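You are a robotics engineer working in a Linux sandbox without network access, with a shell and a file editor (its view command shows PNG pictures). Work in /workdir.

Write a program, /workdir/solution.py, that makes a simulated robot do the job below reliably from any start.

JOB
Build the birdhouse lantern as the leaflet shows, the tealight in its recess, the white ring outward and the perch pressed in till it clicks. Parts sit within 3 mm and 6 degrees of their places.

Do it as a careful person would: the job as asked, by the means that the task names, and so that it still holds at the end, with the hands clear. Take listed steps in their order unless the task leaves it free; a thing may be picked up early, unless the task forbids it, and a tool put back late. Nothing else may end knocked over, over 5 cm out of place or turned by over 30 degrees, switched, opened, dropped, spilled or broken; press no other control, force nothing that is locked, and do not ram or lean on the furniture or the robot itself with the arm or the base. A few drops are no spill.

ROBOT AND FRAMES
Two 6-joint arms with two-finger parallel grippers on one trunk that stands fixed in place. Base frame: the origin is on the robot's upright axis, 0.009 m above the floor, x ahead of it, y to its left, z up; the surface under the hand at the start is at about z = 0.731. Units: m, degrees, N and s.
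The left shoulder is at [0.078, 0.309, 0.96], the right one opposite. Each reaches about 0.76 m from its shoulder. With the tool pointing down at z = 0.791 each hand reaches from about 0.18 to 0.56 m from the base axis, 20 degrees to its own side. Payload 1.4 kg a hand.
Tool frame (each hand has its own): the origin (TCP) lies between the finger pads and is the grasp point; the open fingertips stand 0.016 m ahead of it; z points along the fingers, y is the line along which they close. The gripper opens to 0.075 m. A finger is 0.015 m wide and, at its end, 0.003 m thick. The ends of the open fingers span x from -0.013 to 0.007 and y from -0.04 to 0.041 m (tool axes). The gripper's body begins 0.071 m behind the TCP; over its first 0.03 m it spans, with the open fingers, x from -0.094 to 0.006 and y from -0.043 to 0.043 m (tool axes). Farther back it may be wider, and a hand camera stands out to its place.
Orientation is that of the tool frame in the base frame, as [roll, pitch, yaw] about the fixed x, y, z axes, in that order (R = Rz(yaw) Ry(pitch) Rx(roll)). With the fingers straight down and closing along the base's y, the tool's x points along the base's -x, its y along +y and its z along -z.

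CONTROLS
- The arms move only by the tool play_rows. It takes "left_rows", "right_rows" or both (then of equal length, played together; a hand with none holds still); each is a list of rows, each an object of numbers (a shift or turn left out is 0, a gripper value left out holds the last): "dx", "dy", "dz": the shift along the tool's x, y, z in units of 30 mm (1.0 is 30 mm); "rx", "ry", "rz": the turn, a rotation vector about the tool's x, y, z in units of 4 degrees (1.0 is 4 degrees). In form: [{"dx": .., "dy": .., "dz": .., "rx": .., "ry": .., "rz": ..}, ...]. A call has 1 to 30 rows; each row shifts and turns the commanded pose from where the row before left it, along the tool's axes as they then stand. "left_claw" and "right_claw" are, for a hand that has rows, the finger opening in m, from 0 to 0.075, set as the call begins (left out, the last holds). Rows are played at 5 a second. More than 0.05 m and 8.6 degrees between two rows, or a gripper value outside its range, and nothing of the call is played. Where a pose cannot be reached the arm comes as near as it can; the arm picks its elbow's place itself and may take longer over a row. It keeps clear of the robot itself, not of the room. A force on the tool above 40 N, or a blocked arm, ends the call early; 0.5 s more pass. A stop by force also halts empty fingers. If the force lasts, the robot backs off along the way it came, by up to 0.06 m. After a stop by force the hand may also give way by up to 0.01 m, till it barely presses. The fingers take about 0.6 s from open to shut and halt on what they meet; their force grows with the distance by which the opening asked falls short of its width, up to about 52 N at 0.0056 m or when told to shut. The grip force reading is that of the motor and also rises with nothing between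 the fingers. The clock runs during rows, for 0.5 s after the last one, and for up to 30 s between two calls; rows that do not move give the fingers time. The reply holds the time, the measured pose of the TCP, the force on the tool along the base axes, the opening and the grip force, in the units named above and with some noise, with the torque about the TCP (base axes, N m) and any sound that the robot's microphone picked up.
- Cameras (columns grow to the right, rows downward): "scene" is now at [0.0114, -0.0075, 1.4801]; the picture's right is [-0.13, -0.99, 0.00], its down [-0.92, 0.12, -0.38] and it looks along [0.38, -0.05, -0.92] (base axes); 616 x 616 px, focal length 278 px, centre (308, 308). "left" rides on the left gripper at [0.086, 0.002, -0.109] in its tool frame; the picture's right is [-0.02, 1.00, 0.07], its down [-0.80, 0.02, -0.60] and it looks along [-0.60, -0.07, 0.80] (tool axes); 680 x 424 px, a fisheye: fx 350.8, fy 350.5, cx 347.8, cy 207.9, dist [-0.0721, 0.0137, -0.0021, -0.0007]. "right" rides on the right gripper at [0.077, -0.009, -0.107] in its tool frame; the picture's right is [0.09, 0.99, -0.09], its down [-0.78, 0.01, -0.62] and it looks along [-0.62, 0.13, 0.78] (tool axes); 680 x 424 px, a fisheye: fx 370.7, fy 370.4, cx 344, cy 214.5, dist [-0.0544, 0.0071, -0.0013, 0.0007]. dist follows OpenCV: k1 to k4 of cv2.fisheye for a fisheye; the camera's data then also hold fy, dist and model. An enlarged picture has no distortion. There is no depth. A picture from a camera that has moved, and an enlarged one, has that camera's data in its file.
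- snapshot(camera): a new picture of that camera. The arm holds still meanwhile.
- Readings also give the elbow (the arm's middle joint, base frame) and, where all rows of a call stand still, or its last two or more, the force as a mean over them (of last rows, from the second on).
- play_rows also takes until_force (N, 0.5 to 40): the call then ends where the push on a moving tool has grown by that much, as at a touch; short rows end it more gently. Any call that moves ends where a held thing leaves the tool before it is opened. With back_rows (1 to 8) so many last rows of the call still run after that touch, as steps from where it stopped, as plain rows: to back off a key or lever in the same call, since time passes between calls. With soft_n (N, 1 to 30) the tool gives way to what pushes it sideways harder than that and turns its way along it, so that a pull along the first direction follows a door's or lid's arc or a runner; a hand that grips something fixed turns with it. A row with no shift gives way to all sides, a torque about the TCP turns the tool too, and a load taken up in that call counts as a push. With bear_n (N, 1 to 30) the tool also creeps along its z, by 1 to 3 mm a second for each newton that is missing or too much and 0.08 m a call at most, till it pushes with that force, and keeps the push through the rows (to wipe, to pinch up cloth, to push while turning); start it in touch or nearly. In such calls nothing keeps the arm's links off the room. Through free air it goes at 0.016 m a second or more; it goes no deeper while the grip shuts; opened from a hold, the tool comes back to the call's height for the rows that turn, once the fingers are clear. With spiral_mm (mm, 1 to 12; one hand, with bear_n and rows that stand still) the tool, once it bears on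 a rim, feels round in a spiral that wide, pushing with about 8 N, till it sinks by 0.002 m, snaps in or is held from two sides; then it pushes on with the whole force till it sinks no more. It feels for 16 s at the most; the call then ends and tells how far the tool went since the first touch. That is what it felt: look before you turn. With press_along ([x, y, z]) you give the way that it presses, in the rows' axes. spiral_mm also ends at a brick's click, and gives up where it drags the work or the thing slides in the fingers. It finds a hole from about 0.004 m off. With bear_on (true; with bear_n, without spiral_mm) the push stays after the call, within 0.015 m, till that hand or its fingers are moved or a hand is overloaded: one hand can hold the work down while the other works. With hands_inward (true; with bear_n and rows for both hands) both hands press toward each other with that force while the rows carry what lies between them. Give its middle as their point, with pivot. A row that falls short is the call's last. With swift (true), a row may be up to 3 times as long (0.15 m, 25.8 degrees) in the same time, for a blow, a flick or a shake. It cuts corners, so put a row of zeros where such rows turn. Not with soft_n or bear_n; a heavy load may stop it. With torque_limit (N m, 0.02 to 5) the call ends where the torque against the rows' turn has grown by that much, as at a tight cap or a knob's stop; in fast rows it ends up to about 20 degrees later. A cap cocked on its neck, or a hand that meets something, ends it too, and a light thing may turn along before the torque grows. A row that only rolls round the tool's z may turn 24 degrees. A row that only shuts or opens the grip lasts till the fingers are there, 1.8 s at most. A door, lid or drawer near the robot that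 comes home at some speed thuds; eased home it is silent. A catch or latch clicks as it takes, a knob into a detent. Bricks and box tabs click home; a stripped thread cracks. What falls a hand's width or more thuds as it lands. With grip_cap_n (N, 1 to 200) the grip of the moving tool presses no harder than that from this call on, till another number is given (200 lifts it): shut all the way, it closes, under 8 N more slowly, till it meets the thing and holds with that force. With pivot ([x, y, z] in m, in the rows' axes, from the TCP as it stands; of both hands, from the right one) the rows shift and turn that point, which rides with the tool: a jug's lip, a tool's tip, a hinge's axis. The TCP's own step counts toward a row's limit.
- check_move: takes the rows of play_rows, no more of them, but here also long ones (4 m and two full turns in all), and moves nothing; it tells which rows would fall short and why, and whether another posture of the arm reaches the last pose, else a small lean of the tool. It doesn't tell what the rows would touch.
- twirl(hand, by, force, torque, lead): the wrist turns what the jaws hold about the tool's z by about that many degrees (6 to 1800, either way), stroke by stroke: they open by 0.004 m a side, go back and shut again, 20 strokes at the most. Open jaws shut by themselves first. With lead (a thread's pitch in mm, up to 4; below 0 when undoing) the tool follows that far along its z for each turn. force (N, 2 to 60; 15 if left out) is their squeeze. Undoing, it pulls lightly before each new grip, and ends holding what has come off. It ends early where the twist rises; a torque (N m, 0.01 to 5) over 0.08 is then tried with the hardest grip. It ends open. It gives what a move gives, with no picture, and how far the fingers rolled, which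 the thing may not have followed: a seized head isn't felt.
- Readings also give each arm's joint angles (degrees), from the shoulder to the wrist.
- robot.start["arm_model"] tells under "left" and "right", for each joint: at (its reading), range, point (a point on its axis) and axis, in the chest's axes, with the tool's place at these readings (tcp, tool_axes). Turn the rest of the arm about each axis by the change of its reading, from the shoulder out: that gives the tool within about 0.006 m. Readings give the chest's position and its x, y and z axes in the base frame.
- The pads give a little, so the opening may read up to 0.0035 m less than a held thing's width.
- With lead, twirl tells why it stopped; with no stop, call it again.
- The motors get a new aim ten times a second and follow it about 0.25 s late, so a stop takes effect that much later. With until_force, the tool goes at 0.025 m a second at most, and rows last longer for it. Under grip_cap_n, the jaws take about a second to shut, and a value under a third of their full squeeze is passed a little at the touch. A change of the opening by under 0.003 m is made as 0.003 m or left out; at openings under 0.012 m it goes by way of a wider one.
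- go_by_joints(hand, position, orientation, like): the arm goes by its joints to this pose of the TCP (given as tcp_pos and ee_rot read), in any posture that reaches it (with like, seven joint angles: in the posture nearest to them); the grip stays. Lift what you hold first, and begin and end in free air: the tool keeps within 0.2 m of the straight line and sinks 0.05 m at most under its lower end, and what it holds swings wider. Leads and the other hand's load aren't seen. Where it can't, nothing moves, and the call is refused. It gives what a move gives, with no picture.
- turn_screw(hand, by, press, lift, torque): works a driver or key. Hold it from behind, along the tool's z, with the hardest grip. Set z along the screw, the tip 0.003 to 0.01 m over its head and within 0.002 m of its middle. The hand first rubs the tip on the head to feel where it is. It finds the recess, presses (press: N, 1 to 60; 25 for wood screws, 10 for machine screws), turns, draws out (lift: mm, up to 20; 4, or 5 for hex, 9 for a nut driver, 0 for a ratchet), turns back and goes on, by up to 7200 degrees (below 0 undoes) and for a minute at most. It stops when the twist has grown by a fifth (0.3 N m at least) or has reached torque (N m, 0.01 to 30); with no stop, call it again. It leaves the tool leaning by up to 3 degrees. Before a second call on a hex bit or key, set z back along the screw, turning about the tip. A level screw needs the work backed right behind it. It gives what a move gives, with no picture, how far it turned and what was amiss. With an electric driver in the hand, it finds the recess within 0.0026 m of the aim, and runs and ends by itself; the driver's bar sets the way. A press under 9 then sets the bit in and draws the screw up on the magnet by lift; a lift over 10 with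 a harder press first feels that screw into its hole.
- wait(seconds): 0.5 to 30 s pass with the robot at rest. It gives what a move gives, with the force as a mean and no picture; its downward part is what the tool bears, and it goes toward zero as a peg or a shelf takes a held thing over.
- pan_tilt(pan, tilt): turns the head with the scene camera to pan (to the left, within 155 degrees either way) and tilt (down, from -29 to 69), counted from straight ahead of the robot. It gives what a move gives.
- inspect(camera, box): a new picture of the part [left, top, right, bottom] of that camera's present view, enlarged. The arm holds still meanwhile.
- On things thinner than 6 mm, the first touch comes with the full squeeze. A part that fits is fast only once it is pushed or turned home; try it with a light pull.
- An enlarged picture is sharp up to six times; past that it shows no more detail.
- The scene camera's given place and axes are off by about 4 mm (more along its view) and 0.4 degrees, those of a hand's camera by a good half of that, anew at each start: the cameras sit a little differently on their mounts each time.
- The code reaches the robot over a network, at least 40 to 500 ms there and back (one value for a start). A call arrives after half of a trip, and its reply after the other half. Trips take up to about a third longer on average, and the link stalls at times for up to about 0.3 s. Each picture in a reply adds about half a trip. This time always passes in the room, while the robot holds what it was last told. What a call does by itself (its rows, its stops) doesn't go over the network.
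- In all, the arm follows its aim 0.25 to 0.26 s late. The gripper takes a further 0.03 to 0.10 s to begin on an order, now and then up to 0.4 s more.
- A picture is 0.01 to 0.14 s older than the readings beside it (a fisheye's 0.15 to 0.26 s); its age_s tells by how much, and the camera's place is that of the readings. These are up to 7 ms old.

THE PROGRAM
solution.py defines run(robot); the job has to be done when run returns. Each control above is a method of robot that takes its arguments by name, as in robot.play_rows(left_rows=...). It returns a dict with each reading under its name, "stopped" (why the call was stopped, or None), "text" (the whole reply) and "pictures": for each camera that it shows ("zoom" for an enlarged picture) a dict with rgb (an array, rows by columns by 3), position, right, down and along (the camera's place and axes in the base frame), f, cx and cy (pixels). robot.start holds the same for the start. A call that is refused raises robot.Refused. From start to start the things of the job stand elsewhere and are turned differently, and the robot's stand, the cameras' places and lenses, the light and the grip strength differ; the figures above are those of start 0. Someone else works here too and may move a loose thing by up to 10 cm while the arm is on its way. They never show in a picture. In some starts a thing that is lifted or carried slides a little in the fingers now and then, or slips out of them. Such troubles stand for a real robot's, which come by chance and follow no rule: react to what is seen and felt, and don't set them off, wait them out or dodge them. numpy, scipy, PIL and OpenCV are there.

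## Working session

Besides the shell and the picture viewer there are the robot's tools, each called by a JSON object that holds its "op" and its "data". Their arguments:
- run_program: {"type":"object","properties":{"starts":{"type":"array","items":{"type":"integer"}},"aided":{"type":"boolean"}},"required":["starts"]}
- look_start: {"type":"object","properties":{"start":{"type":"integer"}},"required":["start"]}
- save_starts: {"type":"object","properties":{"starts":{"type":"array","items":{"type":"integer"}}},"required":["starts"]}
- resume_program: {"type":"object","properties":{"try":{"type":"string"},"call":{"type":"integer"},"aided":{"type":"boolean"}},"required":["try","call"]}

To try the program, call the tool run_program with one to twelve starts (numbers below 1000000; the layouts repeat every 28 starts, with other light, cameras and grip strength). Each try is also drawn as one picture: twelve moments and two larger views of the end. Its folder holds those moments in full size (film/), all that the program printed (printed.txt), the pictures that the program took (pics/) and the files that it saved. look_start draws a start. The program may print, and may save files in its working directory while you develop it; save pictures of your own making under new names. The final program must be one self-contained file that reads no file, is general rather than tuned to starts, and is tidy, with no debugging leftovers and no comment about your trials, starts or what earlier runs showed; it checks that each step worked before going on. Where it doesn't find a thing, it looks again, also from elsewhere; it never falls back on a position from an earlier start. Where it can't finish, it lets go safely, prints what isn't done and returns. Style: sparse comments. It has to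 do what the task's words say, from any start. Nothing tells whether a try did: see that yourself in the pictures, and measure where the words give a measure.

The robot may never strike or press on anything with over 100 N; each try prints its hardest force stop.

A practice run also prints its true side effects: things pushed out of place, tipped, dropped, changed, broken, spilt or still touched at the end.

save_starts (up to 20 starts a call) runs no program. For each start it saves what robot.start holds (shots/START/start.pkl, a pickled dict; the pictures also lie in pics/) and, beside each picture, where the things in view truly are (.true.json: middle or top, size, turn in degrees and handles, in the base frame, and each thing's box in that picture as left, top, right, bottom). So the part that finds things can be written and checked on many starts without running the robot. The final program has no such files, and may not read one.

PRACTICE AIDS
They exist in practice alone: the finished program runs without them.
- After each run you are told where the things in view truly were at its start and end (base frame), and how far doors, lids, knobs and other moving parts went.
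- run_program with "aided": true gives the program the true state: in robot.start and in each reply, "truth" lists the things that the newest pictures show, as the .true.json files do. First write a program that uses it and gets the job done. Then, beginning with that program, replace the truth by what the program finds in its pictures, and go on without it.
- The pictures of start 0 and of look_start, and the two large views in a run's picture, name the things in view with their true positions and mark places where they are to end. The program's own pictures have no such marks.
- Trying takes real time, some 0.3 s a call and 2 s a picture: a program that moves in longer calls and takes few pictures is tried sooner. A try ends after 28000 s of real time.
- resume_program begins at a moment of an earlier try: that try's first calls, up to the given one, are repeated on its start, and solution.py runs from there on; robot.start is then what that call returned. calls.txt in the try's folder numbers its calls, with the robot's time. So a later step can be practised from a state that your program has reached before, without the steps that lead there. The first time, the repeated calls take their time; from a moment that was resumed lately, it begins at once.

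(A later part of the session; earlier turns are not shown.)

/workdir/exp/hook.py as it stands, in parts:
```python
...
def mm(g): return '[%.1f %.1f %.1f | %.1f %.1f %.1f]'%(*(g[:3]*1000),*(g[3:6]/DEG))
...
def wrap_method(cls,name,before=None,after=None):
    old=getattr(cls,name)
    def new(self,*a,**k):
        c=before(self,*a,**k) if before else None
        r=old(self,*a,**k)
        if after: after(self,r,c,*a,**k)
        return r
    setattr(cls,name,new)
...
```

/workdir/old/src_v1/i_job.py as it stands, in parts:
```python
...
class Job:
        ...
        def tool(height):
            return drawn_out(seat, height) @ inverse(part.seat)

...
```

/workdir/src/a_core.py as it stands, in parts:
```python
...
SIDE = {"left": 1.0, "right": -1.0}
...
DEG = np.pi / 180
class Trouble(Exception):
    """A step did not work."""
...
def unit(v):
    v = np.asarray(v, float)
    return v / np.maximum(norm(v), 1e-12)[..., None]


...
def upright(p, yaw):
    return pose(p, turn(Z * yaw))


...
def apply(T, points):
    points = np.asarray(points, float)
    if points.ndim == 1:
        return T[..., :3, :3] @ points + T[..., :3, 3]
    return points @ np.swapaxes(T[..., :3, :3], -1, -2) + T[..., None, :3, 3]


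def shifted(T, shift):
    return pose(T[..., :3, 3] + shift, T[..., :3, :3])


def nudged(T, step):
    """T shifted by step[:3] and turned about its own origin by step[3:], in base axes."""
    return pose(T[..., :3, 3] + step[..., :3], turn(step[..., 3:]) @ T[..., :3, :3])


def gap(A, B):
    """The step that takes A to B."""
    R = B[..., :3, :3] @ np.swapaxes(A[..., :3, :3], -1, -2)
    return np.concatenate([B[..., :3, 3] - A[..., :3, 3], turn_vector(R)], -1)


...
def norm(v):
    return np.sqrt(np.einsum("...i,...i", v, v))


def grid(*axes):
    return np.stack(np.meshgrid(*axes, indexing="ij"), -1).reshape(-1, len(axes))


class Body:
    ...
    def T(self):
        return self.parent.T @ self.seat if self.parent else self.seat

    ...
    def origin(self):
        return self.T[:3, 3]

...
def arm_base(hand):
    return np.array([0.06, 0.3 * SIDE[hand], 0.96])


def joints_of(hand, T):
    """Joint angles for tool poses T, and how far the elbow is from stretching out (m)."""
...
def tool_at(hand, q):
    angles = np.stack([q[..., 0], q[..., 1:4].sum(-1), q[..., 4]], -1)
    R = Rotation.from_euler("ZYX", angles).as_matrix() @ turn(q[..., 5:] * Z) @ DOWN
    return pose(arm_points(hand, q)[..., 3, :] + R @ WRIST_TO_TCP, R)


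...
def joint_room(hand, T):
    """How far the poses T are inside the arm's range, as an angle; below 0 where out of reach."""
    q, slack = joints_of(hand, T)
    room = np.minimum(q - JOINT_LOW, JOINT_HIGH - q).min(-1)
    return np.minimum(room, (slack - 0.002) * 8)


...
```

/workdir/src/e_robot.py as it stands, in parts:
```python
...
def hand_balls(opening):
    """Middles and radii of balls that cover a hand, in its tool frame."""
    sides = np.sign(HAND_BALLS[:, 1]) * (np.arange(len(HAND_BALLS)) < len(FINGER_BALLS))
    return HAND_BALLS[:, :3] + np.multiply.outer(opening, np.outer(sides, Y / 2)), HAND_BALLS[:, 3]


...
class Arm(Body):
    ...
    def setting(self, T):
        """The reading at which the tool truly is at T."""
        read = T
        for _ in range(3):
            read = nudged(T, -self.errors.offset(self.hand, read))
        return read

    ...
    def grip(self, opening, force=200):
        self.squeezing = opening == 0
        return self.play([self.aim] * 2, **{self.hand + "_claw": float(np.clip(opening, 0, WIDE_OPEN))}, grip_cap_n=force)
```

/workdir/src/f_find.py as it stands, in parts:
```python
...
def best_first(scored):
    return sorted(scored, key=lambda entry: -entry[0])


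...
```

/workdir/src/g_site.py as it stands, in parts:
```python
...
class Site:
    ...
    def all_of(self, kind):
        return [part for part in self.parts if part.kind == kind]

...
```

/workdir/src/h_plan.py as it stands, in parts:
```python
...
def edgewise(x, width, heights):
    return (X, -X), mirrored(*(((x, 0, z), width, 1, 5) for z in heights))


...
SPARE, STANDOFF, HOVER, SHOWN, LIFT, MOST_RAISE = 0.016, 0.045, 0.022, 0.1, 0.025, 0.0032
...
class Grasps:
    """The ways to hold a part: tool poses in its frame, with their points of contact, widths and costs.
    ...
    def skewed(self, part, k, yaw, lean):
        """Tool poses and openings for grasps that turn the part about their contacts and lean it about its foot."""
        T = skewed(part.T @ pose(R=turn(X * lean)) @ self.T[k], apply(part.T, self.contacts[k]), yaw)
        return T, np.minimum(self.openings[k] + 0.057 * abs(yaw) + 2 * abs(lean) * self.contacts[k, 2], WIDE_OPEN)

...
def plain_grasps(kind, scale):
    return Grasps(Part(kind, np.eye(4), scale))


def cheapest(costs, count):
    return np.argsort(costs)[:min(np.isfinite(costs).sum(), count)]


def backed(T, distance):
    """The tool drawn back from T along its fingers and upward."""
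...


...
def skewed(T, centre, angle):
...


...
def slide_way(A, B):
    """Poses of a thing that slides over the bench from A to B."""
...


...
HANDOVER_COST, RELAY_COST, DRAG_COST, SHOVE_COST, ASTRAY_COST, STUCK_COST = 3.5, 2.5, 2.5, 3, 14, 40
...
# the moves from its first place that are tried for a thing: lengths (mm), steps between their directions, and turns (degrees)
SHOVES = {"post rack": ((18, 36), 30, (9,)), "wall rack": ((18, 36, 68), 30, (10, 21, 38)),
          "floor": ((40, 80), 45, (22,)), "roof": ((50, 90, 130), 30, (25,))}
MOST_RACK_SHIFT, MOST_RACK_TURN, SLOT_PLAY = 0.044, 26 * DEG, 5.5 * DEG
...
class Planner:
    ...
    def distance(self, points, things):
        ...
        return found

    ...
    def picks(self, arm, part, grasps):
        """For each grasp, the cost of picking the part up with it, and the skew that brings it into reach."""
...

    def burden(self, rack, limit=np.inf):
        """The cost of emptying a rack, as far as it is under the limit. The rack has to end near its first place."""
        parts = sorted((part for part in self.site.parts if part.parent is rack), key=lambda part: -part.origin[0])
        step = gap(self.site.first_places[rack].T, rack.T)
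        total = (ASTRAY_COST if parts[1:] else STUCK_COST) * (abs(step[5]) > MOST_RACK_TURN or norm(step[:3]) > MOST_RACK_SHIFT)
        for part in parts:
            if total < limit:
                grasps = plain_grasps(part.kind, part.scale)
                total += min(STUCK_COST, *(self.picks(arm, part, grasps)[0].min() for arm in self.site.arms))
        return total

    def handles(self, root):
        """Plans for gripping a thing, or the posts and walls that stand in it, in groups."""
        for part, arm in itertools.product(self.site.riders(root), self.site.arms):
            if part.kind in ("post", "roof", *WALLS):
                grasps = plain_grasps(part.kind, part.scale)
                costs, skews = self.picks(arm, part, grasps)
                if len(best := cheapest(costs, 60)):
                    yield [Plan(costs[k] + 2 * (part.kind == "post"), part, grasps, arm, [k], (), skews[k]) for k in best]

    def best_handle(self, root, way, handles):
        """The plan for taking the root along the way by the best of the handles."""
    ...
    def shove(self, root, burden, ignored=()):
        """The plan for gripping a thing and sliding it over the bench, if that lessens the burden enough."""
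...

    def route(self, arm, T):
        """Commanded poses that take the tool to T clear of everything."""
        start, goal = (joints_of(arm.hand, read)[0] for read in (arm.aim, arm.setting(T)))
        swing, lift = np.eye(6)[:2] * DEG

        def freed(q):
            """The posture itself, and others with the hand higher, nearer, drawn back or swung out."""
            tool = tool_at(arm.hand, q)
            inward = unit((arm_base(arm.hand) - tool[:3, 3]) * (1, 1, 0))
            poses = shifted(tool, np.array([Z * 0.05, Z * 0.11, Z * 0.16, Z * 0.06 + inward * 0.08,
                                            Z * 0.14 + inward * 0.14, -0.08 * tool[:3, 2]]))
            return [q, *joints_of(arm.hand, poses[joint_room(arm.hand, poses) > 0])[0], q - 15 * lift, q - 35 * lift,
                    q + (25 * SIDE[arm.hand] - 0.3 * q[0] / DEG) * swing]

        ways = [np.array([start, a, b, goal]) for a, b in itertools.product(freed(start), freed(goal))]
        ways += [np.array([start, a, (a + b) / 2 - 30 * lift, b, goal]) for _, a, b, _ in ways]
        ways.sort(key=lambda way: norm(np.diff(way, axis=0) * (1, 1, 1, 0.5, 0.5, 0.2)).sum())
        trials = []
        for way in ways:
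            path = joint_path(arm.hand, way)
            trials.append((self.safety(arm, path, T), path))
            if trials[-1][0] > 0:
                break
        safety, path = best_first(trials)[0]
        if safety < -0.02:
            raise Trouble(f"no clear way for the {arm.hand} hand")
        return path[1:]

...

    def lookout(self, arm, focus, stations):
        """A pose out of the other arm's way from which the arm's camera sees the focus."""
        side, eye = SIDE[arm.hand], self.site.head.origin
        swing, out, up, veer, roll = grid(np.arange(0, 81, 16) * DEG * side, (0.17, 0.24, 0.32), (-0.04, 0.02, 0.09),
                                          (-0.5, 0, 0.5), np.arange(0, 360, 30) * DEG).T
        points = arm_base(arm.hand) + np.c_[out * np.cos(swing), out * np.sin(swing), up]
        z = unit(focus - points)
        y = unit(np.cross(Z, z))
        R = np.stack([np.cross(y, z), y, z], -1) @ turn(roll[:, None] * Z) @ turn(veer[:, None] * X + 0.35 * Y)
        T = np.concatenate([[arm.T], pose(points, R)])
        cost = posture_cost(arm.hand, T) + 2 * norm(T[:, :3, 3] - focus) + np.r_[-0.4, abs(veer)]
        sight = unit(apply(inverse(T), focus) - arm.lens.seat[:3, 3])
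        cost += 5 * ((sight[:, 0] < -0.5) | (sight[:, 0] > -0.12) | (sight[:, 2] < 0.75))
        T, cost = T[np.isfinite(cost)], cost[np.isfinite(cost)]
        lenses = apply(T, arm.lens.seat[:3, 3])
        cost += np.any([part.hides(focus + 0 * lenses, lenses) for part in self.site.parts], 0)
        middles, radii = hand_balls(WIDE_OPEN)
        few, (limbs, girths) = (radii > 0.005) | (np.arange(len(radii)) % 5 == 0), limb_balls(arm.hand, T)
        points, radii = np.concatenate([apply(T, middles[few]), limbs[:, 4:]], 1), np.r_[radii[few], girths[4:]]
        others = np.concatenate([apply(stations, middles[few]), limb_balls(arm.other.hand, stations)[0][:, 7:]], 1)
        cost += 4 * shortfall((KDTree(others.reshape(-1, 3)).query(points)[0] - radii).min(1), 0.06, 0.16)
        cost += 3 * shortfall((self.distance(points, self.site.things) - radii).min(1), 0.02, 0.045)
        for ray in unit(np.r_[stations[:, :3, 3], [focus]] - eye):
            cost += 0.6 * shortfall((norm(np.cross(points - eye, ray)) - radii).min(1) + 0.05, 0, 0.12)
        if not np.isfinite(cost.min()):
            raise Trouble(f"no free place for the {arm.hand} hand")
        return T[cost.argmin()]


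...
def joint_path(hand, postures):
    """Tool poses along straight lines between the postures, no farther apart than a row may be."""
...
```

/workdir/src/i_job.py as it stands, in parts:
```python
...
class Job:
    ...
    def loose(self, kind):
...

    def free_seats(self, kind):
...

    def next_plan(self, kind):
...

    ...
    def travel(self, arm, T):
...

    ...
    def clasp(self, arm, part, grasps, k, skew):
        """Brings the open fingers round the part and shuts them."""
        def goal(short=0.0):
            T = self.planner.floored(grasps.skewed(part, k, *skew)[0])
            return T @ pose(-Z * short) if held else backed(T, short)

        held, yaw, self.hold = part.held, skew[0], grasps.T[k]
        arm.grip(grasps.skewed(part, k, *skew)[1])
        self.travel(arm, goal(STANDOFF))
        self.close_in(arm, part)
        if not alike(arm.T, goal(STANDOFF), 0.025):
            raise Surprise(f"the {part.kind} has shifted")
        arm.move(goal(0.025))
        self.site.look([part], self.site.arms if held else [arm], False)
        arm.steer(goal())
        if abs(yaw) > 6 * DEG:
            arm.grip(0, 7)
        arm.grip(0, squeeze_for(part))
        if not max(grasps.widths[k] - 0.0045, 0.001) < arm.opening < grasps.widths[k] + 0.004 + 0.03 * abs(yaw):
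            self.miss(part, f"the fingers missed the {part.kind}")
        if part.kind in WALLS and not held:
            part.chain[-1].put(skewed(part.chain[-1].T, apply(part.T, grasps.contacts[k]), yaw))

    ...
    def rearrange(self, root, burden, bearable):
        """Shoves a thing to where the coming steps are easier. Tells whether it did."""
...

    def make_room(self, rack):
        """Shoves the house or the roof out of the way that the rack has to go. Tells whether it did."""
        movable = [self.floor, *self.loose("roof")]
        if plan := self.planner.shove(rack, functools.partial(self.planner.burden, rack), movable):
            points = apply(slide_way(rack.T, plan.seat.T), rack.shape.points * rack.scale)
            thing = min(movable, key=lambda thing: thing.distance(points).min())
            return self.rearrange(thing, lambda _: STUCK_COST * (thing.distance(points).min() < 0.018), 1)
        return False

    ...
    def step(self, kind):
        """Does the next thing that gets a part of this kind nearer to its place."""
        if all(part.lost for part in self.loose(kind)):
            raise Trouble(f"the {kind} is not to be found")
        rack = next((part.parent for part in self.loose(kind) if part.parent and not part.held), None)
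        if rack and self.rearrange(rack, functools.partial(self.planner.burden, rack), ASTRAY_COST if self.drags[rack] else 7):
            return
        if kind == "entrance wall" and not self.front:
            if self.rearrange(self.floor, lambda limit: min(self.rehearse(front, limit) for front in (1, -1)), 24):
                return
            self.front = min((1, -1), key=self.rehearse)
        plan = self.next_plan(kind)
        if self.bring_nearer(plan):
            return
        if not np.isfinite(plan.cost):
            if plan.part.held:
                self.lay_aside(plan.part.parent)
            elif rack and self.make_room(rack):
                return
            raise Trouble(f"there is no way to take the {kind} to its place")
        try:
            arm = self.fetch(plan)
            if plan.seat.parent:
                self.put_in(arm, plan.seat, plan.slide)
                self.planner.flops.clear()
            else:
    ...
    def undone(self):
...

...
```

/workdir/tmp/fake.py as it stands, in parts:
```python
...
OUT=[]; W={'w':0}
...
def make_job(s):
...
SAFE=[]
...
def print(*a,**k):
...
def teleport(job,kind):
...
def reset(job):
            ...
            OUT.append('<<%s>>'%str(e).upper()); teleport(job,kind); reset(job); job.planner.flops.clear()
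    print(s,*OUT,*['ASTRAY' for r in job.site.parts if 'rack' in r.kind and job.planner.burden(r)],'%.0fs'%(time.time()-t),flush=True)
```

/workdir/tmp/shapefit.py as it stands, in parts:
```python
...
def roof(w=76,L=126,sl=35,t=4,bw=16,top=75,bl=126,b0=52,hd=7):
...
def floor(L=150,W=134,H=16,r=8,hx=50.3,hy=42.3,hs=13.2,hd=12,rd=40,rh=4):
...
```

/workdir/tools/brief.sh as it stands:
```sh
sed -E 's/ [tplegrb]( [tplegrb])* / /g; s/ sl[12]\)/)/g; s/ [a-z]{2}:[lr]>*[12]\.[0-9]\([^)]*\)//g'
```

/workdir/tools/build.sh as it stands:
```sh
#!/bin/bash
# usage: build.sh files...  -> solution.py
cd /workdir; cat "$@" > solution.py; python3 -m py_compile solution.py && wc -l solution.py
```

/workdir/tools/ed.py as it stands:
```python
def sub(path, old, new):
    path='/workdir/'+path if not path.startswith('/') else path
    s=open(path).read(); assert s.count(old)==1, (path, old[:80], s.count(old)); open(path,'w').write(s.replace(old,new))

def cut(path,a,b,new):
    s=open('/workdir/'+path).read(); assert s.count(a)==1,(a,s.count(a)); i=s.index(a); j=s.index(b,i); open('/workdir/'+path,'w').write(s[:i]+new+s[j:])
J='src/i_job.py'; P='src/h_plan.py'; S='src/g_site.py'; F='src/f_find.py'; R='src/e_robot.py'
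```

```bash
cd /workdir; cat > tmp/d18.py <<'E'
__name__='x'; exec(open('/workdir/tmp/fake.py').read())
job=make_job(18); reset(job); site=job.site; pl=job.planner
while job.undone()[0]!='low wall': teleport(job,job.undone()[0])
near,far=sorted(site.all_of('low wall'),key=lambda p:p.origin[0]); s=job.free_seats('low wall')[0][0]; near.parent,near.seat,near.home=s.parent,s.seat,s.seat
rack=far.parent; roof=job.loose('roof')[0]
plan=pl.shove(rack,functools.partial(pl.burden,rack),[job.floor,roof]); print(plan and (plan.cost,mm(gap(rack.T,plan.seat.T))))
points=apply(slide_way(rack.T,plan.seat.T),rack.shape.points*rack.scale); print([t.distance(points).min() for t in (job.floor,roof)])
print([(h[0].arm.hand,h[0].cost,len(h)) for h in pl.handles(roof)])
p=pl.shove(roof,lambda _:40*(roof.distance(points).min()<.018)); print(p and (p.cost,mm(gap(roof.T,p.seat.T))))
E
cat > tmp/d26.py <<'E'
__name__='x'; exec(open('/workdir/tmp/fake.py').read())
job=make_job(26); reset(job); site=job.site; pl=job.planner
while job.undone()[0]!='roof': teleport(job,job.undone()[0])
def after(s,r,c,arm,T):
    print(arm.hand,'from',(arm.origin*1000).round(),(joints_of(arm.hand,arm.T)[0]/DEG).round(),'to',(T[:3,3]*1000).round(),(joints_of(arm.hand,T)[0]/DEG).round(),'safe %.0f'%(max(SAFE)*1000))
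    if max(SAFE)<0 and arm.load:
        pts=apply(r@arm.load.seat,arm.load.shape.points*arm.load.scale); print([(getattr(t,'kind','arm'),round(d*1000)) for t in site.standing+[arm.other] if (d:=t.distance(pts).min())<.03])
wrap_method(Planner,'route',None,after)
try: job.step('roof')
except Trouble as e: print(e)
print(OUT,job.floor.origin,site.level)
E
python3 tmp/d18.py & python3 tmp/d26.py; wait
```

```text
right from [  90. -516. 1037.] [-82. -20.  18. -19.   0.   0.] to [ 380. -300.  920.] [-22.   5.  34. -44.  59.  97.] safe 12
left from [  90.  516. 1037.] [ 82. -20.  18. -19.  -0.   0.] to [373. 190. 866.] [-21.  11.  29. -58.   9.  26.] safe 12
left from [382. 191. 847.] [-20.  14.  30. -62.   9.  25.] to [336. -16. 944.] [-50.  27. -11. -29.  15.  47.] safe 10
['r'] [ 0.341 -0.016  0.747] 0.747
(np.float64(8.173582334547017), '[-36.0 0.0 0.0 | 0.0 0.0 -10.0]')
[np.float64(0.01686005515455655), np.float64(0.022155555525084476)]
[('left', np.float64(0.0), 18)]
None
```

```bash
cd /workdir && cat > tmp/e1.py <<'E'
exec(open('/workdir/tools/ed.py').read())
cut(P,'    def burden(self','    def handles(self','''    def burden(self, rack, kind, limit):
        """The cost of emptying a rack, parts of that kind first, as far as it is under the limit.

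        A rack that is far from its first place has to go back before it is empty.
        """
        parts = sorted((part for part in self.site.parts if part.parent is rack), key=lambda part: -part.origin[0])
        step = gap(self.site.first_places[rack].T, rack.T)
        astray = abs(step[5]) > MOST_RACK_TURN or norm(step[:3]) > MOST_RACK_SHIFT
        total = astray * (ASTRAY_COST if parts[1:] else STUCK_COST)
        for part in parts:
            if astray and part.kind != kind:
                total += ASTRAY_COST / 2
            elif total < limit:
                grasps = plain_grasps(part.kind, part.scale)
                total += min(STUCK_COST, *(self.picks(arm, part, grasps)[0].min() for arm in self.site.arms))
        return total

''')
sub(J,'def make_room(self, rack):','def make_room(self, rack, burden):')
sub(J,'self.planner.shove(rack, functools.partial(self.planner.burden, rack), movable)','self.planner.shove(rack, burden, movable)')
sub(J,'''        if rack and self.rearrange(rack, functools.partial(self.planner.burden, rack), ASTRAY''','''        burden = functools.partial(self.planner.burden, rack, kind)
        if rack and self.rearrange(rack, burden, ASTRAY''')
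sub(J,'self.make_room(rack):','self.make_room(rack, burden):')
sub('tmp/fake.py','job.planner.burden(r)','job.planner.burden(r,0,0)')
sub('tmp/d26.py',"!='roof'","!='perch'")
sub('tmp/d26.py',"wrap_method(Planner,'route'","while job.undone()[0]=='perch': job.step('perch')\nwrap_method(Planner,'route'")
sub('tmp/d26.py',"and arm.load:\n        pts=apply(r@arm.load.seat,arm.load.shape.points*arm.load.scale)",":\n        pts=apply(r@arm.load.seat,arm.load.shape.points*arm.load.scale) if arm.load else apply(r,hand_balls(0)[0])")
E
python3 tmp/e1.py; (timeout 570 python3 tmp/fake.py 18 low 2>&1 | tools/brief.sh) & python3 tmp/d26.py; wait
```

```text
right from [409. -49. 836.] [ 15.  41.  17. -83.  57. -31.] to [ 380. -300.  920.] [-22.   5.  34. -44.  59.  97.] safe 6
no clear way for the left hand
['pe:r_11.3(30,30 sk-5/0)', 'pe:r3.7(0,0)', 'tightl-4', 'r'] [ 0.341 -0.016  0.747] 0.747
18 SHOVE(wall by gab r8.9: -9 -16 -10) lo:r6.0(70,70 sk5/0 sl10) <<THERE IS NO WAY TO TAKE THE LOW WALL TO ITS PLACE>> 271s
```

```bash
cd /workdir; cat >> tmp/d26.py <<'E'
arm=site.arms[0]; print((arm.origin*1000).round(),arm.T[:3,2],(joints_of('left',arm.T)[0]/DEG).round(),arm.opening,arm.load)
p=job.next_plan('roof'); T=backed(p.part.T@p.grasps.T[p.holds[0]],STANDOFF); print((joints_of('left',T)[0]/DEG).round(),np.sort(SAFE)[::-1][:8])
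g,rad=pl.gaps(arm,arm.T[None],arm.opening,site.things+[arm.other]); print(g.min(),g.argmin(),len(rad),[(getattr(t,'kind','arm'),round(d*1000)) for t in site.things+[arm.other] if (d:=pl.gaps(arm,arm.T[None],arm.opening,[t])[0].min())<.02])
E
cat > tmp/d18.py <<'E'
__name__='x'; exec(open('/workdir/tmp/fake.py').read())
job=make_job(18); reset(job); site=job.site; pl=job.planner
while job.undone()[0]!='low wall': teleport(job,job.undone()[0])
near,far=sorted(site.all_of('low wall'),key=lambda p:p.origin[0]); s=job.free_seats('low wall')[0][0]; near.parent,near.seat,near.home=s.parent,s.seat,s.seat
rack=far.parent; home=rack.seat; G=Grasps(far); roof=job.loose('roof')[0]; roof.seat=shifted(roof.seat,np.array([-.11,.06,0]))
others=[t for t in site.things if rack not in t.chain]; H=list(pl.handles(rack)); out=[]
for dx,dy,yaw in grid(np.arange(-.12,-.01,.02),np.arange(0,.13,.03),range(-50,1,10)):
    rack.seat=goal=shifted(home@upright(0*Z,yaw*DEG),np.array([dx,dy,0])); pts=apply(way:=slide_way(home,goal),rack.shape.points*rack.scale)
    gaps={t.kind:t.distance(pts).min() for t in others}
    if min(gaps.values())>0:
        c=[pl.picks(a,far,G)[0].min() for a in site.arms]; rack.seat=home
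        if min(c)<25 and np.isfinite((h:=pl.best_handle(rack,way,H)).cost): out.append((round(min(c)),int(np.argmin(c)),round(dx*1000),round(dy*1000),int(yaw),round(min(gaps.values())*1000),'h %.1f'%h.cost+h.arm.hand[0]+h.part.kind[0]))
print(len(out)); print(*sorted(out,key=lambda o:np.hypot(o[2],o[3])+1.5*abs(o[4]))[:14],sep='\n')
E
python3 tmp/d18.py & python3 tmp/d26.py | tail -3; wait
```

```text
22
(6, 0, -60, 60, -20, 37, 'h 8.6rg')
(5, 0, -80, 30, -20, 17, 'h 8.0rg')
(4, 0, -100, 60, -10, 37, 'h 7.9rg')
(4, 0, -80, 90, -10, 37, 'h 9.2rg')
(6, 0, -120, 30, -10, 2, 'h 10.2rg')
(5, 0, -60, 120, -10, 37, 'h 12.6rg')
(4, 0, -120, 90, 0, 18, 'h 8.2rg')
(1, 0, -80, 30, -50, 21, 'h 9.1rg')
(2, 0, -120, 120, 0, 5, 'h 8.7rg')
(0, 0, -80, 60, -50, 31, 'h 9.3rg')
(0, 0, -100, 30, -50, 14, 'h 7.6rg')
(0, 0, -100, 60, -50, 16, 'h 7.9rg')
(0, 0, -120, 60, -40, 1, 'h 7.7rg')
(0, 0, -100, 90, -40, 17, 'h 9.1rg')
[267.  -4. 813.] [ 0.5606 -0.4535 -0.6929] [ -67.   16.   52. -111.   20.  -21.] 0.031773930348258705 None
[-28.  -2.  51. -84.  21.  28.] [-0.0289 -0.0289 -0.0289 -0.0289 -0.0289 -0.0289 -0.0289 -0.0289]
0.005304507607896011 1 200 [('post', 9), ('gable wall', 5)]
```

```bash
cd /workdir && cat > tmp/e1.py <<'E'
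exec(open('/workdir/tools/ed.py').read())
sub(P,'((18, 36, 68), 30, (10, 21, 38))','((18, 36, 90), 30, (10, 21, 45))')
sub(P,'''            """The posture itself, and others with the hand higher, nearer, drawn back or swung out."""''','''            """The posture itself, and others with the hand higher, nearer, drawn back, swung out or less hemmed in."""''')
sub(P,'''            return [q, *joints_of(arm.hand, poses[joint_room(arm.hand, poses) > 0])[0], q - 15 * lift, q - 35 * lift,
                    q + (25 * SIDE[arm.hand] - 0.3 * q[0] / DEG) * swing]
''','''            strays = q + np.random.default_rng(0).normal(0, 14 * DEG, (150, 6))
            strays = strays[joint_room(arm.hand, tool_at(arm.hand, strays)) > 0]
            room = np.min([self.clearance(arm, tool_at(arm.hand, q + share * (strays - q))) - 0.03 * share
                           for share in (0.15, 0.4, 0.7, 1)], 0)
            return [q, *joints_of(arm.hand, poses[joint_room(arm.hand, poses) > 0])[0], q - 15 * lift, q - 35 * lift,
                    q + (25 * SIDE[arm.hand] - 0.3 * q[0] / DEG) * swing, *strays[cheapest(-room, count)]]
''')
cut(P,'    def route(self','    def lookout(self','''    def escapes(self, arm, q, strays):
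        """The posture q, others with the hand higher, nearer, drawn back or swung out, and so many roomy ones."""
        tool, (swing, lift) = tool_at(arm.hand, q), np.eye(6)[:2] * DEG
        inward = unit((arm_base(arm.hand) - tool[:3, 3]) * (1, 1, 0))
        poses = shifted(tool, np.array([5 * Z, 11 * Z, 16 * Z, 6 * Z + 8 * inward, 14 * (Z + inward), -8 * tool[:3, 2]]) / 100)
        postures = [q, *joints_of(arm.hand, poses[joint_room(arm.hand, poses) > 0])[0], q - 15 * lift, q - 35 * lift,
                    q + (25 * SIDE[arm.hand] - 0.3 * q[0] / DEG) * swing]
        if strays:
            steps = np.random.default_rng(0).normal(0, 16 * DEG, (400, 6))
            steps = steps[joint_room(arm.hand, tool_at(arm.hand, q + steps)) > 0]
            room = [self.clearance(arm, tool_at(arm.hand, q + share * steps)) - 0.04 * share for share in (0.15, 0.4, 0.7, 1)]
            postures += list(q + steps[cheapest(-np.min(room, 0), strays)])
        return postures

    def ways(self, arm, start, goal):
        """Sequences of postures from start to goal, the plain and short ones first."""
        for strays in (0, 6):
            ways = [np.array([start, a, b, goal])
                    for a, b in itertools.product(self.escapes(arm, start, strays), self.escapes(arm, goal, strays))]
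            ways += [np.array([start, a, (a + b) / 2 - np.eye(6)[1] * 30 * DEG, b, goal]) for _, a, b, _ in ways]
            yield from sorted(ways, key=lambda way: norm(np.diff(way, axis=0) * (1, 1, 1, 0.5, 0.5, 0.2)).sum())

    def route(self, arm, T):
        """Commanded poses that take the tool to T clear of everything."""
        trials = []
        for way in self.ways(arm, *(joints_of(arm.hand, read)[0] for read in (arm.aim, arm.setting(T)))):
            path = joint_path(arm.hand, way)
            trials.append((self.safety(arm, path, T), path))
            if trials[-1][0] > 0:
                break
        safety, path = best_first(trials)[0]
        if safety < -0.02:
            raise Trouble(f"no clear way for the {arm.hand} hand")
        return path[1:]

    def clearance(self, arm, T):
        """The free space around the arm and its load for each pose of its tool."""
        things = [thing for thing in self.site.things if thing is not arm.load] + [arm.other]
        gaps = self.gaps(arm, T, arm.opening, things)[0].min(1)
        if arm.load:
            points = apply(T @ arm.load.seat, arm.load.shape.points * arm.load.scale)
            gaps = np.minimum(gaps, self.distance(points, things).min(1))
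        return gaps

    def safety(self, arm, path, end):
        """By how much the path keeps more than the wanted distance, which is less near its ends."""
        dense = np.concatenate([nudged(path[:-1], gap(path[:-1], path[1:]) * t)[:, None] for t in (0, 0.5)], 1)
        dense = np.concatenate([dense.reshape(-1, 4, 4), path[-1:]])
        T = nudged(dense, np.linspace(gap(path[0], arm.T), gap(path[-1], end), len(dense)))
        gaps = self.clearance(arm, T)
        travelled = np.r_[0, np.cumsum(norm(gap(T[:-1], T[1:]) * np.repeat([1, 0.06], 3)))]
        first, last = np.minimum(gaps, 0.7 * gaps)[[0, -1]]
        wanted = np.minimum(first + 0.15 * travelled, last + 0.15 * (travelled[-1] - travelled))
        wanted = np.minimum(wanted - 0.003, 0.03)
        return (gaps - wanted).min() - 0.02 * (gaps < np.minimum(wanted, 0.003)).any()

''')
sub(J,'''        held, yaw, self.hold = part.held, skew[0], grasps.T[k]
        arm.grip(grasps.skewed(part, k, *skew)[1])
        self.travel(arm, goal(STANDOFF))
''','''        held, yaw, opening, self.hold = part.held, skew[0], grasps.skewed(part, k, *skew)[1], grasps.T[k]
        if opening < arm.opening:
            arm.grip(opening)
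        self.travel(arm, goal(STANDOFF))
        arm.grip(opening)
''')
E
python3 tmp/e1.py; (timeout 575 python3 tmp/fake.py 18 low 2>&1 | tools/brief.sh) & time python3 tmp/fake.py 26 per roo; wait
```

```text
26 pe:r_11.3(30,30 sk-5/0) pe:r3.7(0,0) tightl-4 r tightl-3 61s
18 SHOVE(wall by gab r8.9: -9 -16 -10) lo:r6.0(70,70 sk5/0 sl10) SHOVE(roof by roo l0.0: -45 78 -25) SHOVE(wall by gab r5.3: -78 45 -45) lo:l>6.0(50,50 sl10) ASTRAY 329s
real	1m1.520s
user	1m0.066s
sys	0m1.117s
```

```bash
cd /workdir; (timeout 1500 python3 tmp/fake.py 18 15 21 > tmp/o1 2>&1) & timeout 1500 python3 tmp/fake.py 2 6 10 12 13 22 24 20 pos low ent gab > tmp/o2 2>&1; wait; cat tmp/o1 tmp/o2 | tools/brief.sh
```

```text
Still running in the background as job /tmp/bash_jobs.1000/540a35085fc5 (pid 9888).
```

```bash
cat /tmp/bash_jobs.1000/540a35085fc5/stdout; cd /workdir; tools/build.sh src/*.py exp/hook.py
```

```text
18 SHOVE(wall by gab r8.9: -9 -16 -10) lo:r6.0(70,70 sk5/0 sl10) SHOVE(roof by roo l0.0: -45 78 -25) SHOVE(wall by gab r5.3: -78 45 -45) lo:l>6.0(50,50 sl10) SHOVE(wall by gab r1.5: -36 0 -10) en:l6.3(60,60 sk-15/-6) SHOVE(wall by gab r2.6: -36 0 -21) ga:l3.2(40,40 sk0/-6) tightl-3 ro:l>6.3(-40,40) 455s
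15 SHOVE(wall by ent r2.0: -16 -9 10) lo:r4.3(50,50 sk0/-6) lo:l>14.7(40,70 EDGE sl30) ga:l>18.3(70,60 sk-20/-6 EDGE) pe:l3.7(40,40) 171s
21 SHOVE(post by pos l2.4: -18 31 9) po:l>>9.7(60,50) lo:r>5.2(-40,50 sl10) pe:r_4.7(0,0) bi:l>5.6(-20,80) 56s
2 SHOVE(wall by low r1.8: -36 0 -21) 118s
6 SHOVE(post by pos l2.2: -18 0 0) po:l4.6(60,60) po:r4.7(60,60 sk-5/0) lo:r>5.3(-40,40 sl10) 47s
10 SHOVE(wall by low r3.4: -18 -31 -21) en:r>>9.0(60,70 sl10) 118s
12 SHOVE(wall by low r0.3: -36 0 10) SHOVE(floo by low l0.0: 28 -28 22) 257s
13 SHOVE(wall by low l0.0: -36 0 -10) 113s
22 SHOVE(wall by low r1.3: -36 0 -21) en:r>6.4(40,70 sk0/6) 157s
24 SHOVE(post by pos l2.0: -31 -18 9) po:l>>8.0(50,40) ga:r3.9(60,60) 51s
20 po:r7.9(50,50 sk-15/0) po:l>>9.1(40,60) lo:r5.2(40,40 sl30) en:r4.9(20,20 sk5/6) ga:r3.1(50,50 sk5/6) 34s
2671 solution.py
```

```bash
cd /workdir; sed -i 's/((x, 0, z), width, 1, 5) for z in heights/((x, 0, z), width, 1, 12) for z in heights/' src/h_plan.py; timeout 500 python3 tmp/fake.py 15 low ent gab | tools/brief.sh; tools/build.sh src/*.py exp/hook.py
```

```text
15 SHOVE(wall by ent r2.0: -16 -9 10) lo:r4.3(50,50 sk0/-6) SHOVE(wall by ent r2.3: -16 9 -0) lo:l7.0(60,60 sk-15/-6 sl10) SHOVE(wall by ent r2.3: -36 0 -10) ga:l>13.2(70,50 sk-15/6) 158s
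2671 solution.py
```

{"op": "run_program", "data": {"starts": [3,18,20,23,24,25]}}

```text
start 3: the program ran to its end; ended at 862 s after 604 calls; force stops 0; side effects: none; picture: runs/041_start3/film.png
truly, at the start (base frame, m): birdhouse floor middle [0.436, -0.111, 0.745], turned 92.0 degrees; corner post middle [0.445, -0.245, 0.787], turned 91.0 degrees; corner post middle [0.512, -0.244, 0.787], turned 2.0 degrees; corner post middle [0.446, -0.306, 0.787], turned 91.0 degrees; corner post middle [0.512, -0.305, 0.787], turned 4.0 degrees; entrance wall middle [0.566, 0.154, 0.804], turned -109.0 degrees; low wall middle [0.505, 0.175, 0.782], turned 71.0 degrees; low wall middle [0.469, 0.068, 0.782], turned 71.0 degrees; gable wall middle [0.53, 0.047, 0.804], turned -109.0 degrees; roof middle [0.31, 0.148, 0.774], turned 168.0 degrees; wooden bird middle [0.334, -0.305, 0.761], turned -85.0 degrees; battery tealight middle [0.542, -0.172, 0.755], turned -80.0 degrees; perch middle [0.281, -0.186, 0.743], turned -95.0 degrees; bead cup middle [0.365, 0.52, 0.747], turned -51.0 degrees; warp roller middle [0.304, 0.335, 0.751], turned -34.0 degrees; napkin holder middle [0.277, -0.591, 0.75], turned -88.0 degrees
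truly, at the end (base frame, m): birdhouse floor middle [0.411, -0.084, 0.745], turned 113.0 degrees; corner post middle [0.352, -0.053, 0.787], turned 115.0 degrees; corner post middle [0.391, -0.147, 0.787], turned -160.0 degrees; corner post middle [0.469, -0.114, 0.787], turned -66.0 degrees; corner post middle [0.431, -0.021, 0.787], turned 21.0 degrees; entrance wall middle [0.45, -0.068, 0.815], turned 113.0 degrees; low wall middle [0.391, -0.037, 0.793], turned 23.0 degrees; low wall middle [0.43, -0.131, 0.793], turned 22.0 degrees; gable wall middle [0.372, -0.1, 0.815], turned -67.0 degrees; roof middle [0.41, -0.084, 0.862], turned 113.0 degrees; wooden bird middle [0.412, -0.088, 0.913], turned 113.0 degrees; battery tealight middle [0.411, -0.085, 0.766], turned 171.0 degrees; perch middle [0.467, -0.06, 0.793], turned 114.0 degrees; napkin holder middle [0.277, -0.591, 0.75], turned -88.0 degrees; warp roller middle [0.304, 0.335, 0.751], turned -34.0 degrees; bead cup middle [0.365, 0.52, 0.747], turned -51.0 degrees

start 18: the program ran to its end; ended at 1715 s after 1181 calls; force stops 0; side effects: none; picture: runs/041_start18/film.png
truly, at the start (base frame, m): birdhouse floor middle [0.523, -0.062, 0.741], turned 152.0 degrees; corner post middle [0.419, -0.338, 0.785], turned 57.0 degrees; corner post middle [0.367, -0.294, 0.785], turned 148.0 degrees; corner post middle [0.459, -0.291, 0.785], turned 137.0 degrees; corner post middle [0.407, -0.247, 0.785], turned -32.0 degrees; entrance wall middle [0.698, 0.16, 0.802], turned 64.0 degrees; low wall middle [0.707, 0.027, 0.779], turned -116.0 degrees; low wall middle [0.758, 0.131, 0.779], turned -116.0 degrees; gable wall middle [0.647, 0.056, 0.802], turned 64.0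 degrees; roof middle [0.548, 0.181, 0.772], turned 52.0 degrees; wooden bird middle [0.35, 0.027, 0.758], turned -25.0 degrees; battery tealight middle [0.308, -0.167, 0.752], turned -88.0 degrees; perch middle [0.386, -0.068, 0.74], turned -100.0 degrees; post rack middle [0.447, -0.253, 0.741], turned 49.0 degrees; bead handle middle [0.344, -0.444, 0.751], turned -30.0 degrees; napkin holder middle [0.131, -0.411, 0.747], turned -128.0 degrees
truly, at the end (base frame, m): birdhouse floor middle [0.525, -0.061, 0.741], turned 152.0 degrees; corner post middle [0.499, 0.002, 0.785], turned 61.0 degrees; corner post middle [0.459, -0.075, 0.785], turned 153.0 degrees; corner post middle [0.551, -0.124, 0.785], turned -120.0 degrees; corner post middle [0.591, -0.047, 0.785], turned -25.0 degrees; low wall middle [0.479, -0.036, 0.791], turned 63.0 degrees; gable wall middle [0.544, -0.023, 0.813], turned -28.0 degrees; roof middle [0.524, -0.061, 0.861], turned -28.0 degrees; wooden bird middle [0.52, -0.058, 0.913], turned -27.0 degrees; battery tealight middle [0.525, -0.062, 0.763], turned 15.0 degrees; perch middle [0.495, -0.116, 0.79], turned -28.0 degrees; napkin holder middle [0.131, -0.411, 0.747], turned -128.0 degrees; bead handle middle [0.308, -0.549, 0.751], turned -46.0 degrees; bead handle middle [0.344, -0.444, 0.751], turned -30.0 degrees; leaflet middle [0.328, -0.818, 0.861], turned -127.0 degrees

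start 20: the program ran to its end; ended at 917 s after 770 calls; force stops 0; side effects: none; picture: runs/041_start20/film.png
truly, at the start (base frame, m): birdhouse floor middle [0.534, -0.088, 0.749], turned 159.0 degrees; corner post middle [0.553, 0.215, 0.793], turned 78.0 degrees; corner post middle [0.62, 0.2, 0.793], turned 168.0 degrees; corner post middle [0.54, 0.154, 0.793], turned 78.0 degrees; corner post middle [0.607, 0.139, 0.793], turned 168.0 degrees; entrance wall middle [0.541, -0.245, 0.811], turned -102.0 degrees; low wall middle [0.475, -0.231, 0.788], turned 78.0 degrees; low wall middle [0.452, -0.346, 0.788], turned 78.0 degrees; gable wall middle [0.517, -0.359, 0.811], turned -102.0 degrees; roof middle [0.386, 0.125, 0.78], turned 17.0 degrees; wooden bird middle [0.69, 0.114, 0.766], turned -27.0 degrees; battery tealight middle [0.404, -0.022, 0.76], turned -38.0 degrees; perch middle [0.378, -0.079, 0.748], turned -90.0 degrees; bead cup middle [0.389, 0.489, 0.753], turned -55.0 degrees; warp roller middle [0.367, 0.333, 0.756], turned -11.0 degrees; warp roller middle [0.483, 0.348, 0.756], turned -29.0 degrees
truly, at the end (base frame, m): birdhouse floor middle [0.536, -0.086, 0.749], turned 161.0 degrees; corner post middle [0.501, -0.027, 0.793], turned 68.0 degrees; corner post middle [0.599, -0.061, 0.793], turned -17.0 degrees; corner post middle [0.472, -0.11, 0.793], turned 163.0 degrees; entrance wall middle [0.522, -0.127, 0.822], turned -19.0 degrees; low wall middle [0.486, -0.068, 0.799], turned 71.0 degrees; low wall middle [0.585, -0.102, 0.799], turned 71.0 degrees; gable wall middle [0.55, -0.044, 0.822], turned -19.0 degrees; roof middle [0.536, -0.085, 0.871], turned -19.0 degrees; wooden bird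 middle [0.531, -0.083, 0.923], turned -19.0 degrees; battery tealight middle [0.536, -0.085, 0.772], turned -9.0 degrees; perch middle [0.516, -0.145, 0.799], turned -19.0 degrees; napkin holder middle [0.291, -0.579, 0.754], turned -84.0 degrees; bead cup middle [0.389, 0.489, 0.753], turned -55.0 degrees; warp roller middle [0.367, 0.333, 0.756], turned -11.0 degrees

start 23: the program ran to its end; ended at 943 s after 576 calls; force stops 0; side effects: none; picture: runs/041_start23/film.png
truly, at the start (base frame, m): birdhouse floor middle [0.482, 0.036, 0.749], turned -118.0 degrees; corner post middle [0.406, 0.171, 0.791], turned -3.0 degrees; corner post middle [0.341, 0.176, 0.791], turned -5.0 degrees; corner post middle [0.411, 0.231, 0.791], turned -95.0 degrees; corner post middle [0.346, 0.236, 0.791], turned -5.0 degrees; entrance wall middle [0.527, -0.136, 0.807], turned -95.0 degrees; low wall middle [0.463, -0.13, 0.786], turned 85.0 degrees; low wall middle [0.454, -0.241, 0.786], turned 84.0 degrees; gable wall middle [0.516, -0.247, 0.807], turned -95.0 degrees; roof middle [0.547, 0.219, 0.778], turned -86.0 degrees; wooden bird middle [0.318, 0.056, 0.765], turned 165.0 degrees; battery tealight middle [0.237, -0.077, 0.759], turned -61.0 degrees; perch middle [0.379, -0.151, 0.748], turned -100.0 degrees; post rack middle [0.38, 0.253, 0.749], turned 85.0 degrees; wall rack middle [0.492, -0.189, 0.751], turned -95.0 degrees; warp roller middle [0.34, 0.444, 0.756], turned -29.0 degrees
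truly, at the end (base frame, m): birdhouse floor middle [0.489, 0.034, 0.749], turned -117.0 degrees; corner post middle [0.548, 0.06, 0.791], turned -29.0 degrees; corner post middle [0.474, 0.097, 0.791], turned 66.0 degrees; corner post middle [0.504, -0.029, 0.791], turned -114.0 degrees; corner post middle [0.429, 0.008, 0.791], turned 151.0 degrees; entrance wall middle [0.451, 0.052, 0.818], turned -117.0 degrees; low wall middle [0.511, 0.079, 0.797], turned 154.0 degrees; low wall middle [0.466, -0.011, 0.797], turned -27.0 degrees; gable wall middle [0.525, 0.016, 0.818], turned -116.0 degrees; roof middle [0.489, 0.034, 0.864], turned -116.0 degrees; wooden bird middle [0.491, 0.038, 0.914], turned -117.0 degrees; battery tealight middle [0.488, 0.035, 0.77], turned -89.0 degrees; perch middle [0.435, 0.06, 0.796], turned -117.0 degrees; napkin holder middle [0.289, -0.45, 0.756], turned -101.0 degrees; warp roller middle [0.34, 0.444, 0.756], turned -29.0 degrees; bead cup middle [0.359, 0.61, 0.751], turned -50.0 degrees

start 24: the program ran to its end; ended at 928 s after 785 calls; force stops 0; side effects: none; picture: runs/041_start24/film.png
truly, at the start (base frame, m): birdhouse floor middle [0.455, -0.072, 0.756], turned -46.0 degrees; corner post middle [0.619, 0.136, 0.797], turned 83.0 degrees; corner post middle [0.682, 0.128, 0.797], turned 173.0 degrees; corner post middle [0.611, 0.078, 0.797], turned -179.0 degrees; corner post middle [0.675, 0.07, 0.797], turned 166.0 degrees; entrance wall middle [0.445, -0.378, 0.813], turned -112.0 degrees; low wall middle [0.43, -0.254, 0.792], turned 68.0 degrees; low wall middle [0.389, -0.355, 0.792], turned 68.0 degrees; gable wall middle [0.486, -0.277, 0.813], turned -112.0 degrees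; roof middle [0.476, 0.135, 0.785], turned -117.0 degrees; wooden bird middle [0.32, -0.061, 0.772], turned -152.0 degrees; battery tealight middle [0.601, -0.135, 0.766], turned 148.0 degrees; perch middle [0.368, -0.181, 0.755], turned -94.0 degrees; wall rack middle [0.439, -0.317, 0.757], turned -112.0 degrees; leaflet middle [0.681, -0.341, 0.881], turned -118.0 degrees; bead handle middle [0.381, -0.526, 0.766], turned -80.0 degrees
truly, at the end (base frame, m): birdhouse floor middle [0.459, -0.07, 0.756], turned -44.0 degrees; corner post middle [0.453, -0.007, 0.797], turned 46.0 degrees; corner post middle [0.522, -0.075, 0.797], turned -42.0 degrees; corner post middle [0.466, -0.133, 0.797], turned -135.0 degrees; corner post middle [0.396, -0.065, 0.797], turned 138.0 degrees; entrance wall middle [0.43, -0.099, 0.824], turned -44.0 degrees; low wall middle [0.424, -0.036, 0.802], turned 46.0 degrees; low wall middle [0.495, -0.104, 0.802], turned 46.0 degrees; gable wall middle [0.487, -0.041, 0.824], turned 136.0 degrees; roof middle [0.458, -0.07, 0.869], turned 136.0 degrees; wooden bird middle [0.455, -0.067, 0.917], turned -45.0 degrees; perch middle [0.418, -0.112, 0.802], turned -44.0 degrees; napkin holder middle [0.15, -0.483, 0.762], turned -126.0 degrees; bead handle middle [0.272, -0.673, 0.766], turned -32.0 degrees; bead handle middle [0.381, -0.526, 0.766], turned -80.0 degrees

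start 25: the program ran to its end; ended at 322 s after 72 calls; force stops 0; side effects: none; picture: runs/041_start25/film.png
truly, at the start (base frame, m): birdhouse floor middle [0.501, -0.07, 0.744], turned -130.0 degrees; corner post middle [0.53, 0.083, 0.79], turned 111.0 degrees; corner post middle [0.498, 0.147, 0.79], turned 123.0 degrees; corner post middle [0.588, 0.113, 0.79], turned -153.0 degrees; corner post middle [0.556, 0.177, 0.79], turned 118.0 degrees; entrance wall middle [0.485, -0.259, 0.808], turned -119.0 degrees; low wall middle [0.425, -0.226, 0.784], turned -118.0 degrees; low wall middle [0.366, -0.331, 0.784], turned 61.0 degrees; gable wall middle [0.427, -0.365, 0.808], turned -119.0 degrees; roof middle [0.709, 0.014, 0.776], turned 69.0 degrees; wooden bird middle [0.444, 0.037, 0.761], turned 52.0 degrees; battery tealight middle [0.524, -0.415, 0.755], turned 178.0 degrees; perch middle [0.306, -0.012, 0.743], turned -121.0 degrees; wall rack middle [0.428, -0.296, 0.745], turned -119.0 degrees; bead handle middle [0.344, -0.468, 0.752], turned -3.0 degrees; post rack middle [0.591, 0.155, 0.744], turned 27.0 degrees
truly, at the end (base frame, m): birdhouse floor middle [0.501, -0.07, 0.744], turned -130.0 degrees; corner post middle [0.53, 0.083, 0.79], turned 111.0 degrees; corner post middle [0.498, 0.147, 0.79], turned 123.0 degrees; corner post middle [0.588, 0.113, 0.79], turned -153.0 degrees; corner post middle [0.556, 0.177, 0.79], turned 118.0 degrees; entrance wall middle [0.485, -0.259, 0.808], turned -119.0 degrees; low wall middle [0.425, -0.226, 0.784], turned -118.0 degrees; low wall middle [0.366, -0.331, 0.784], turned 61.0 degrees; gable wall middle [0.427, -0.365, 0.808], turned -119.0 degrees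; roof middle [0.709, 0.014, 0.776], turned 69.0 degrees; wooden bird middle [0.444, 0.037, 0.761], turned 52.0 degrees; battery tealight middle [0.563, -0.478, 0.755], turned 176.0 degrees; perch middle [0.306, -0.012, 0.743], turned -121.0 degrees; bead handle middle [0.236, -0.532, 0.752], turned -30.0 degrees; napkin holder middle [0.127, -0.396, 0.748], turned -132.0 degrees; leaflet middle [0.224, -0.821, 0.86], turned -131.0 degrees
```

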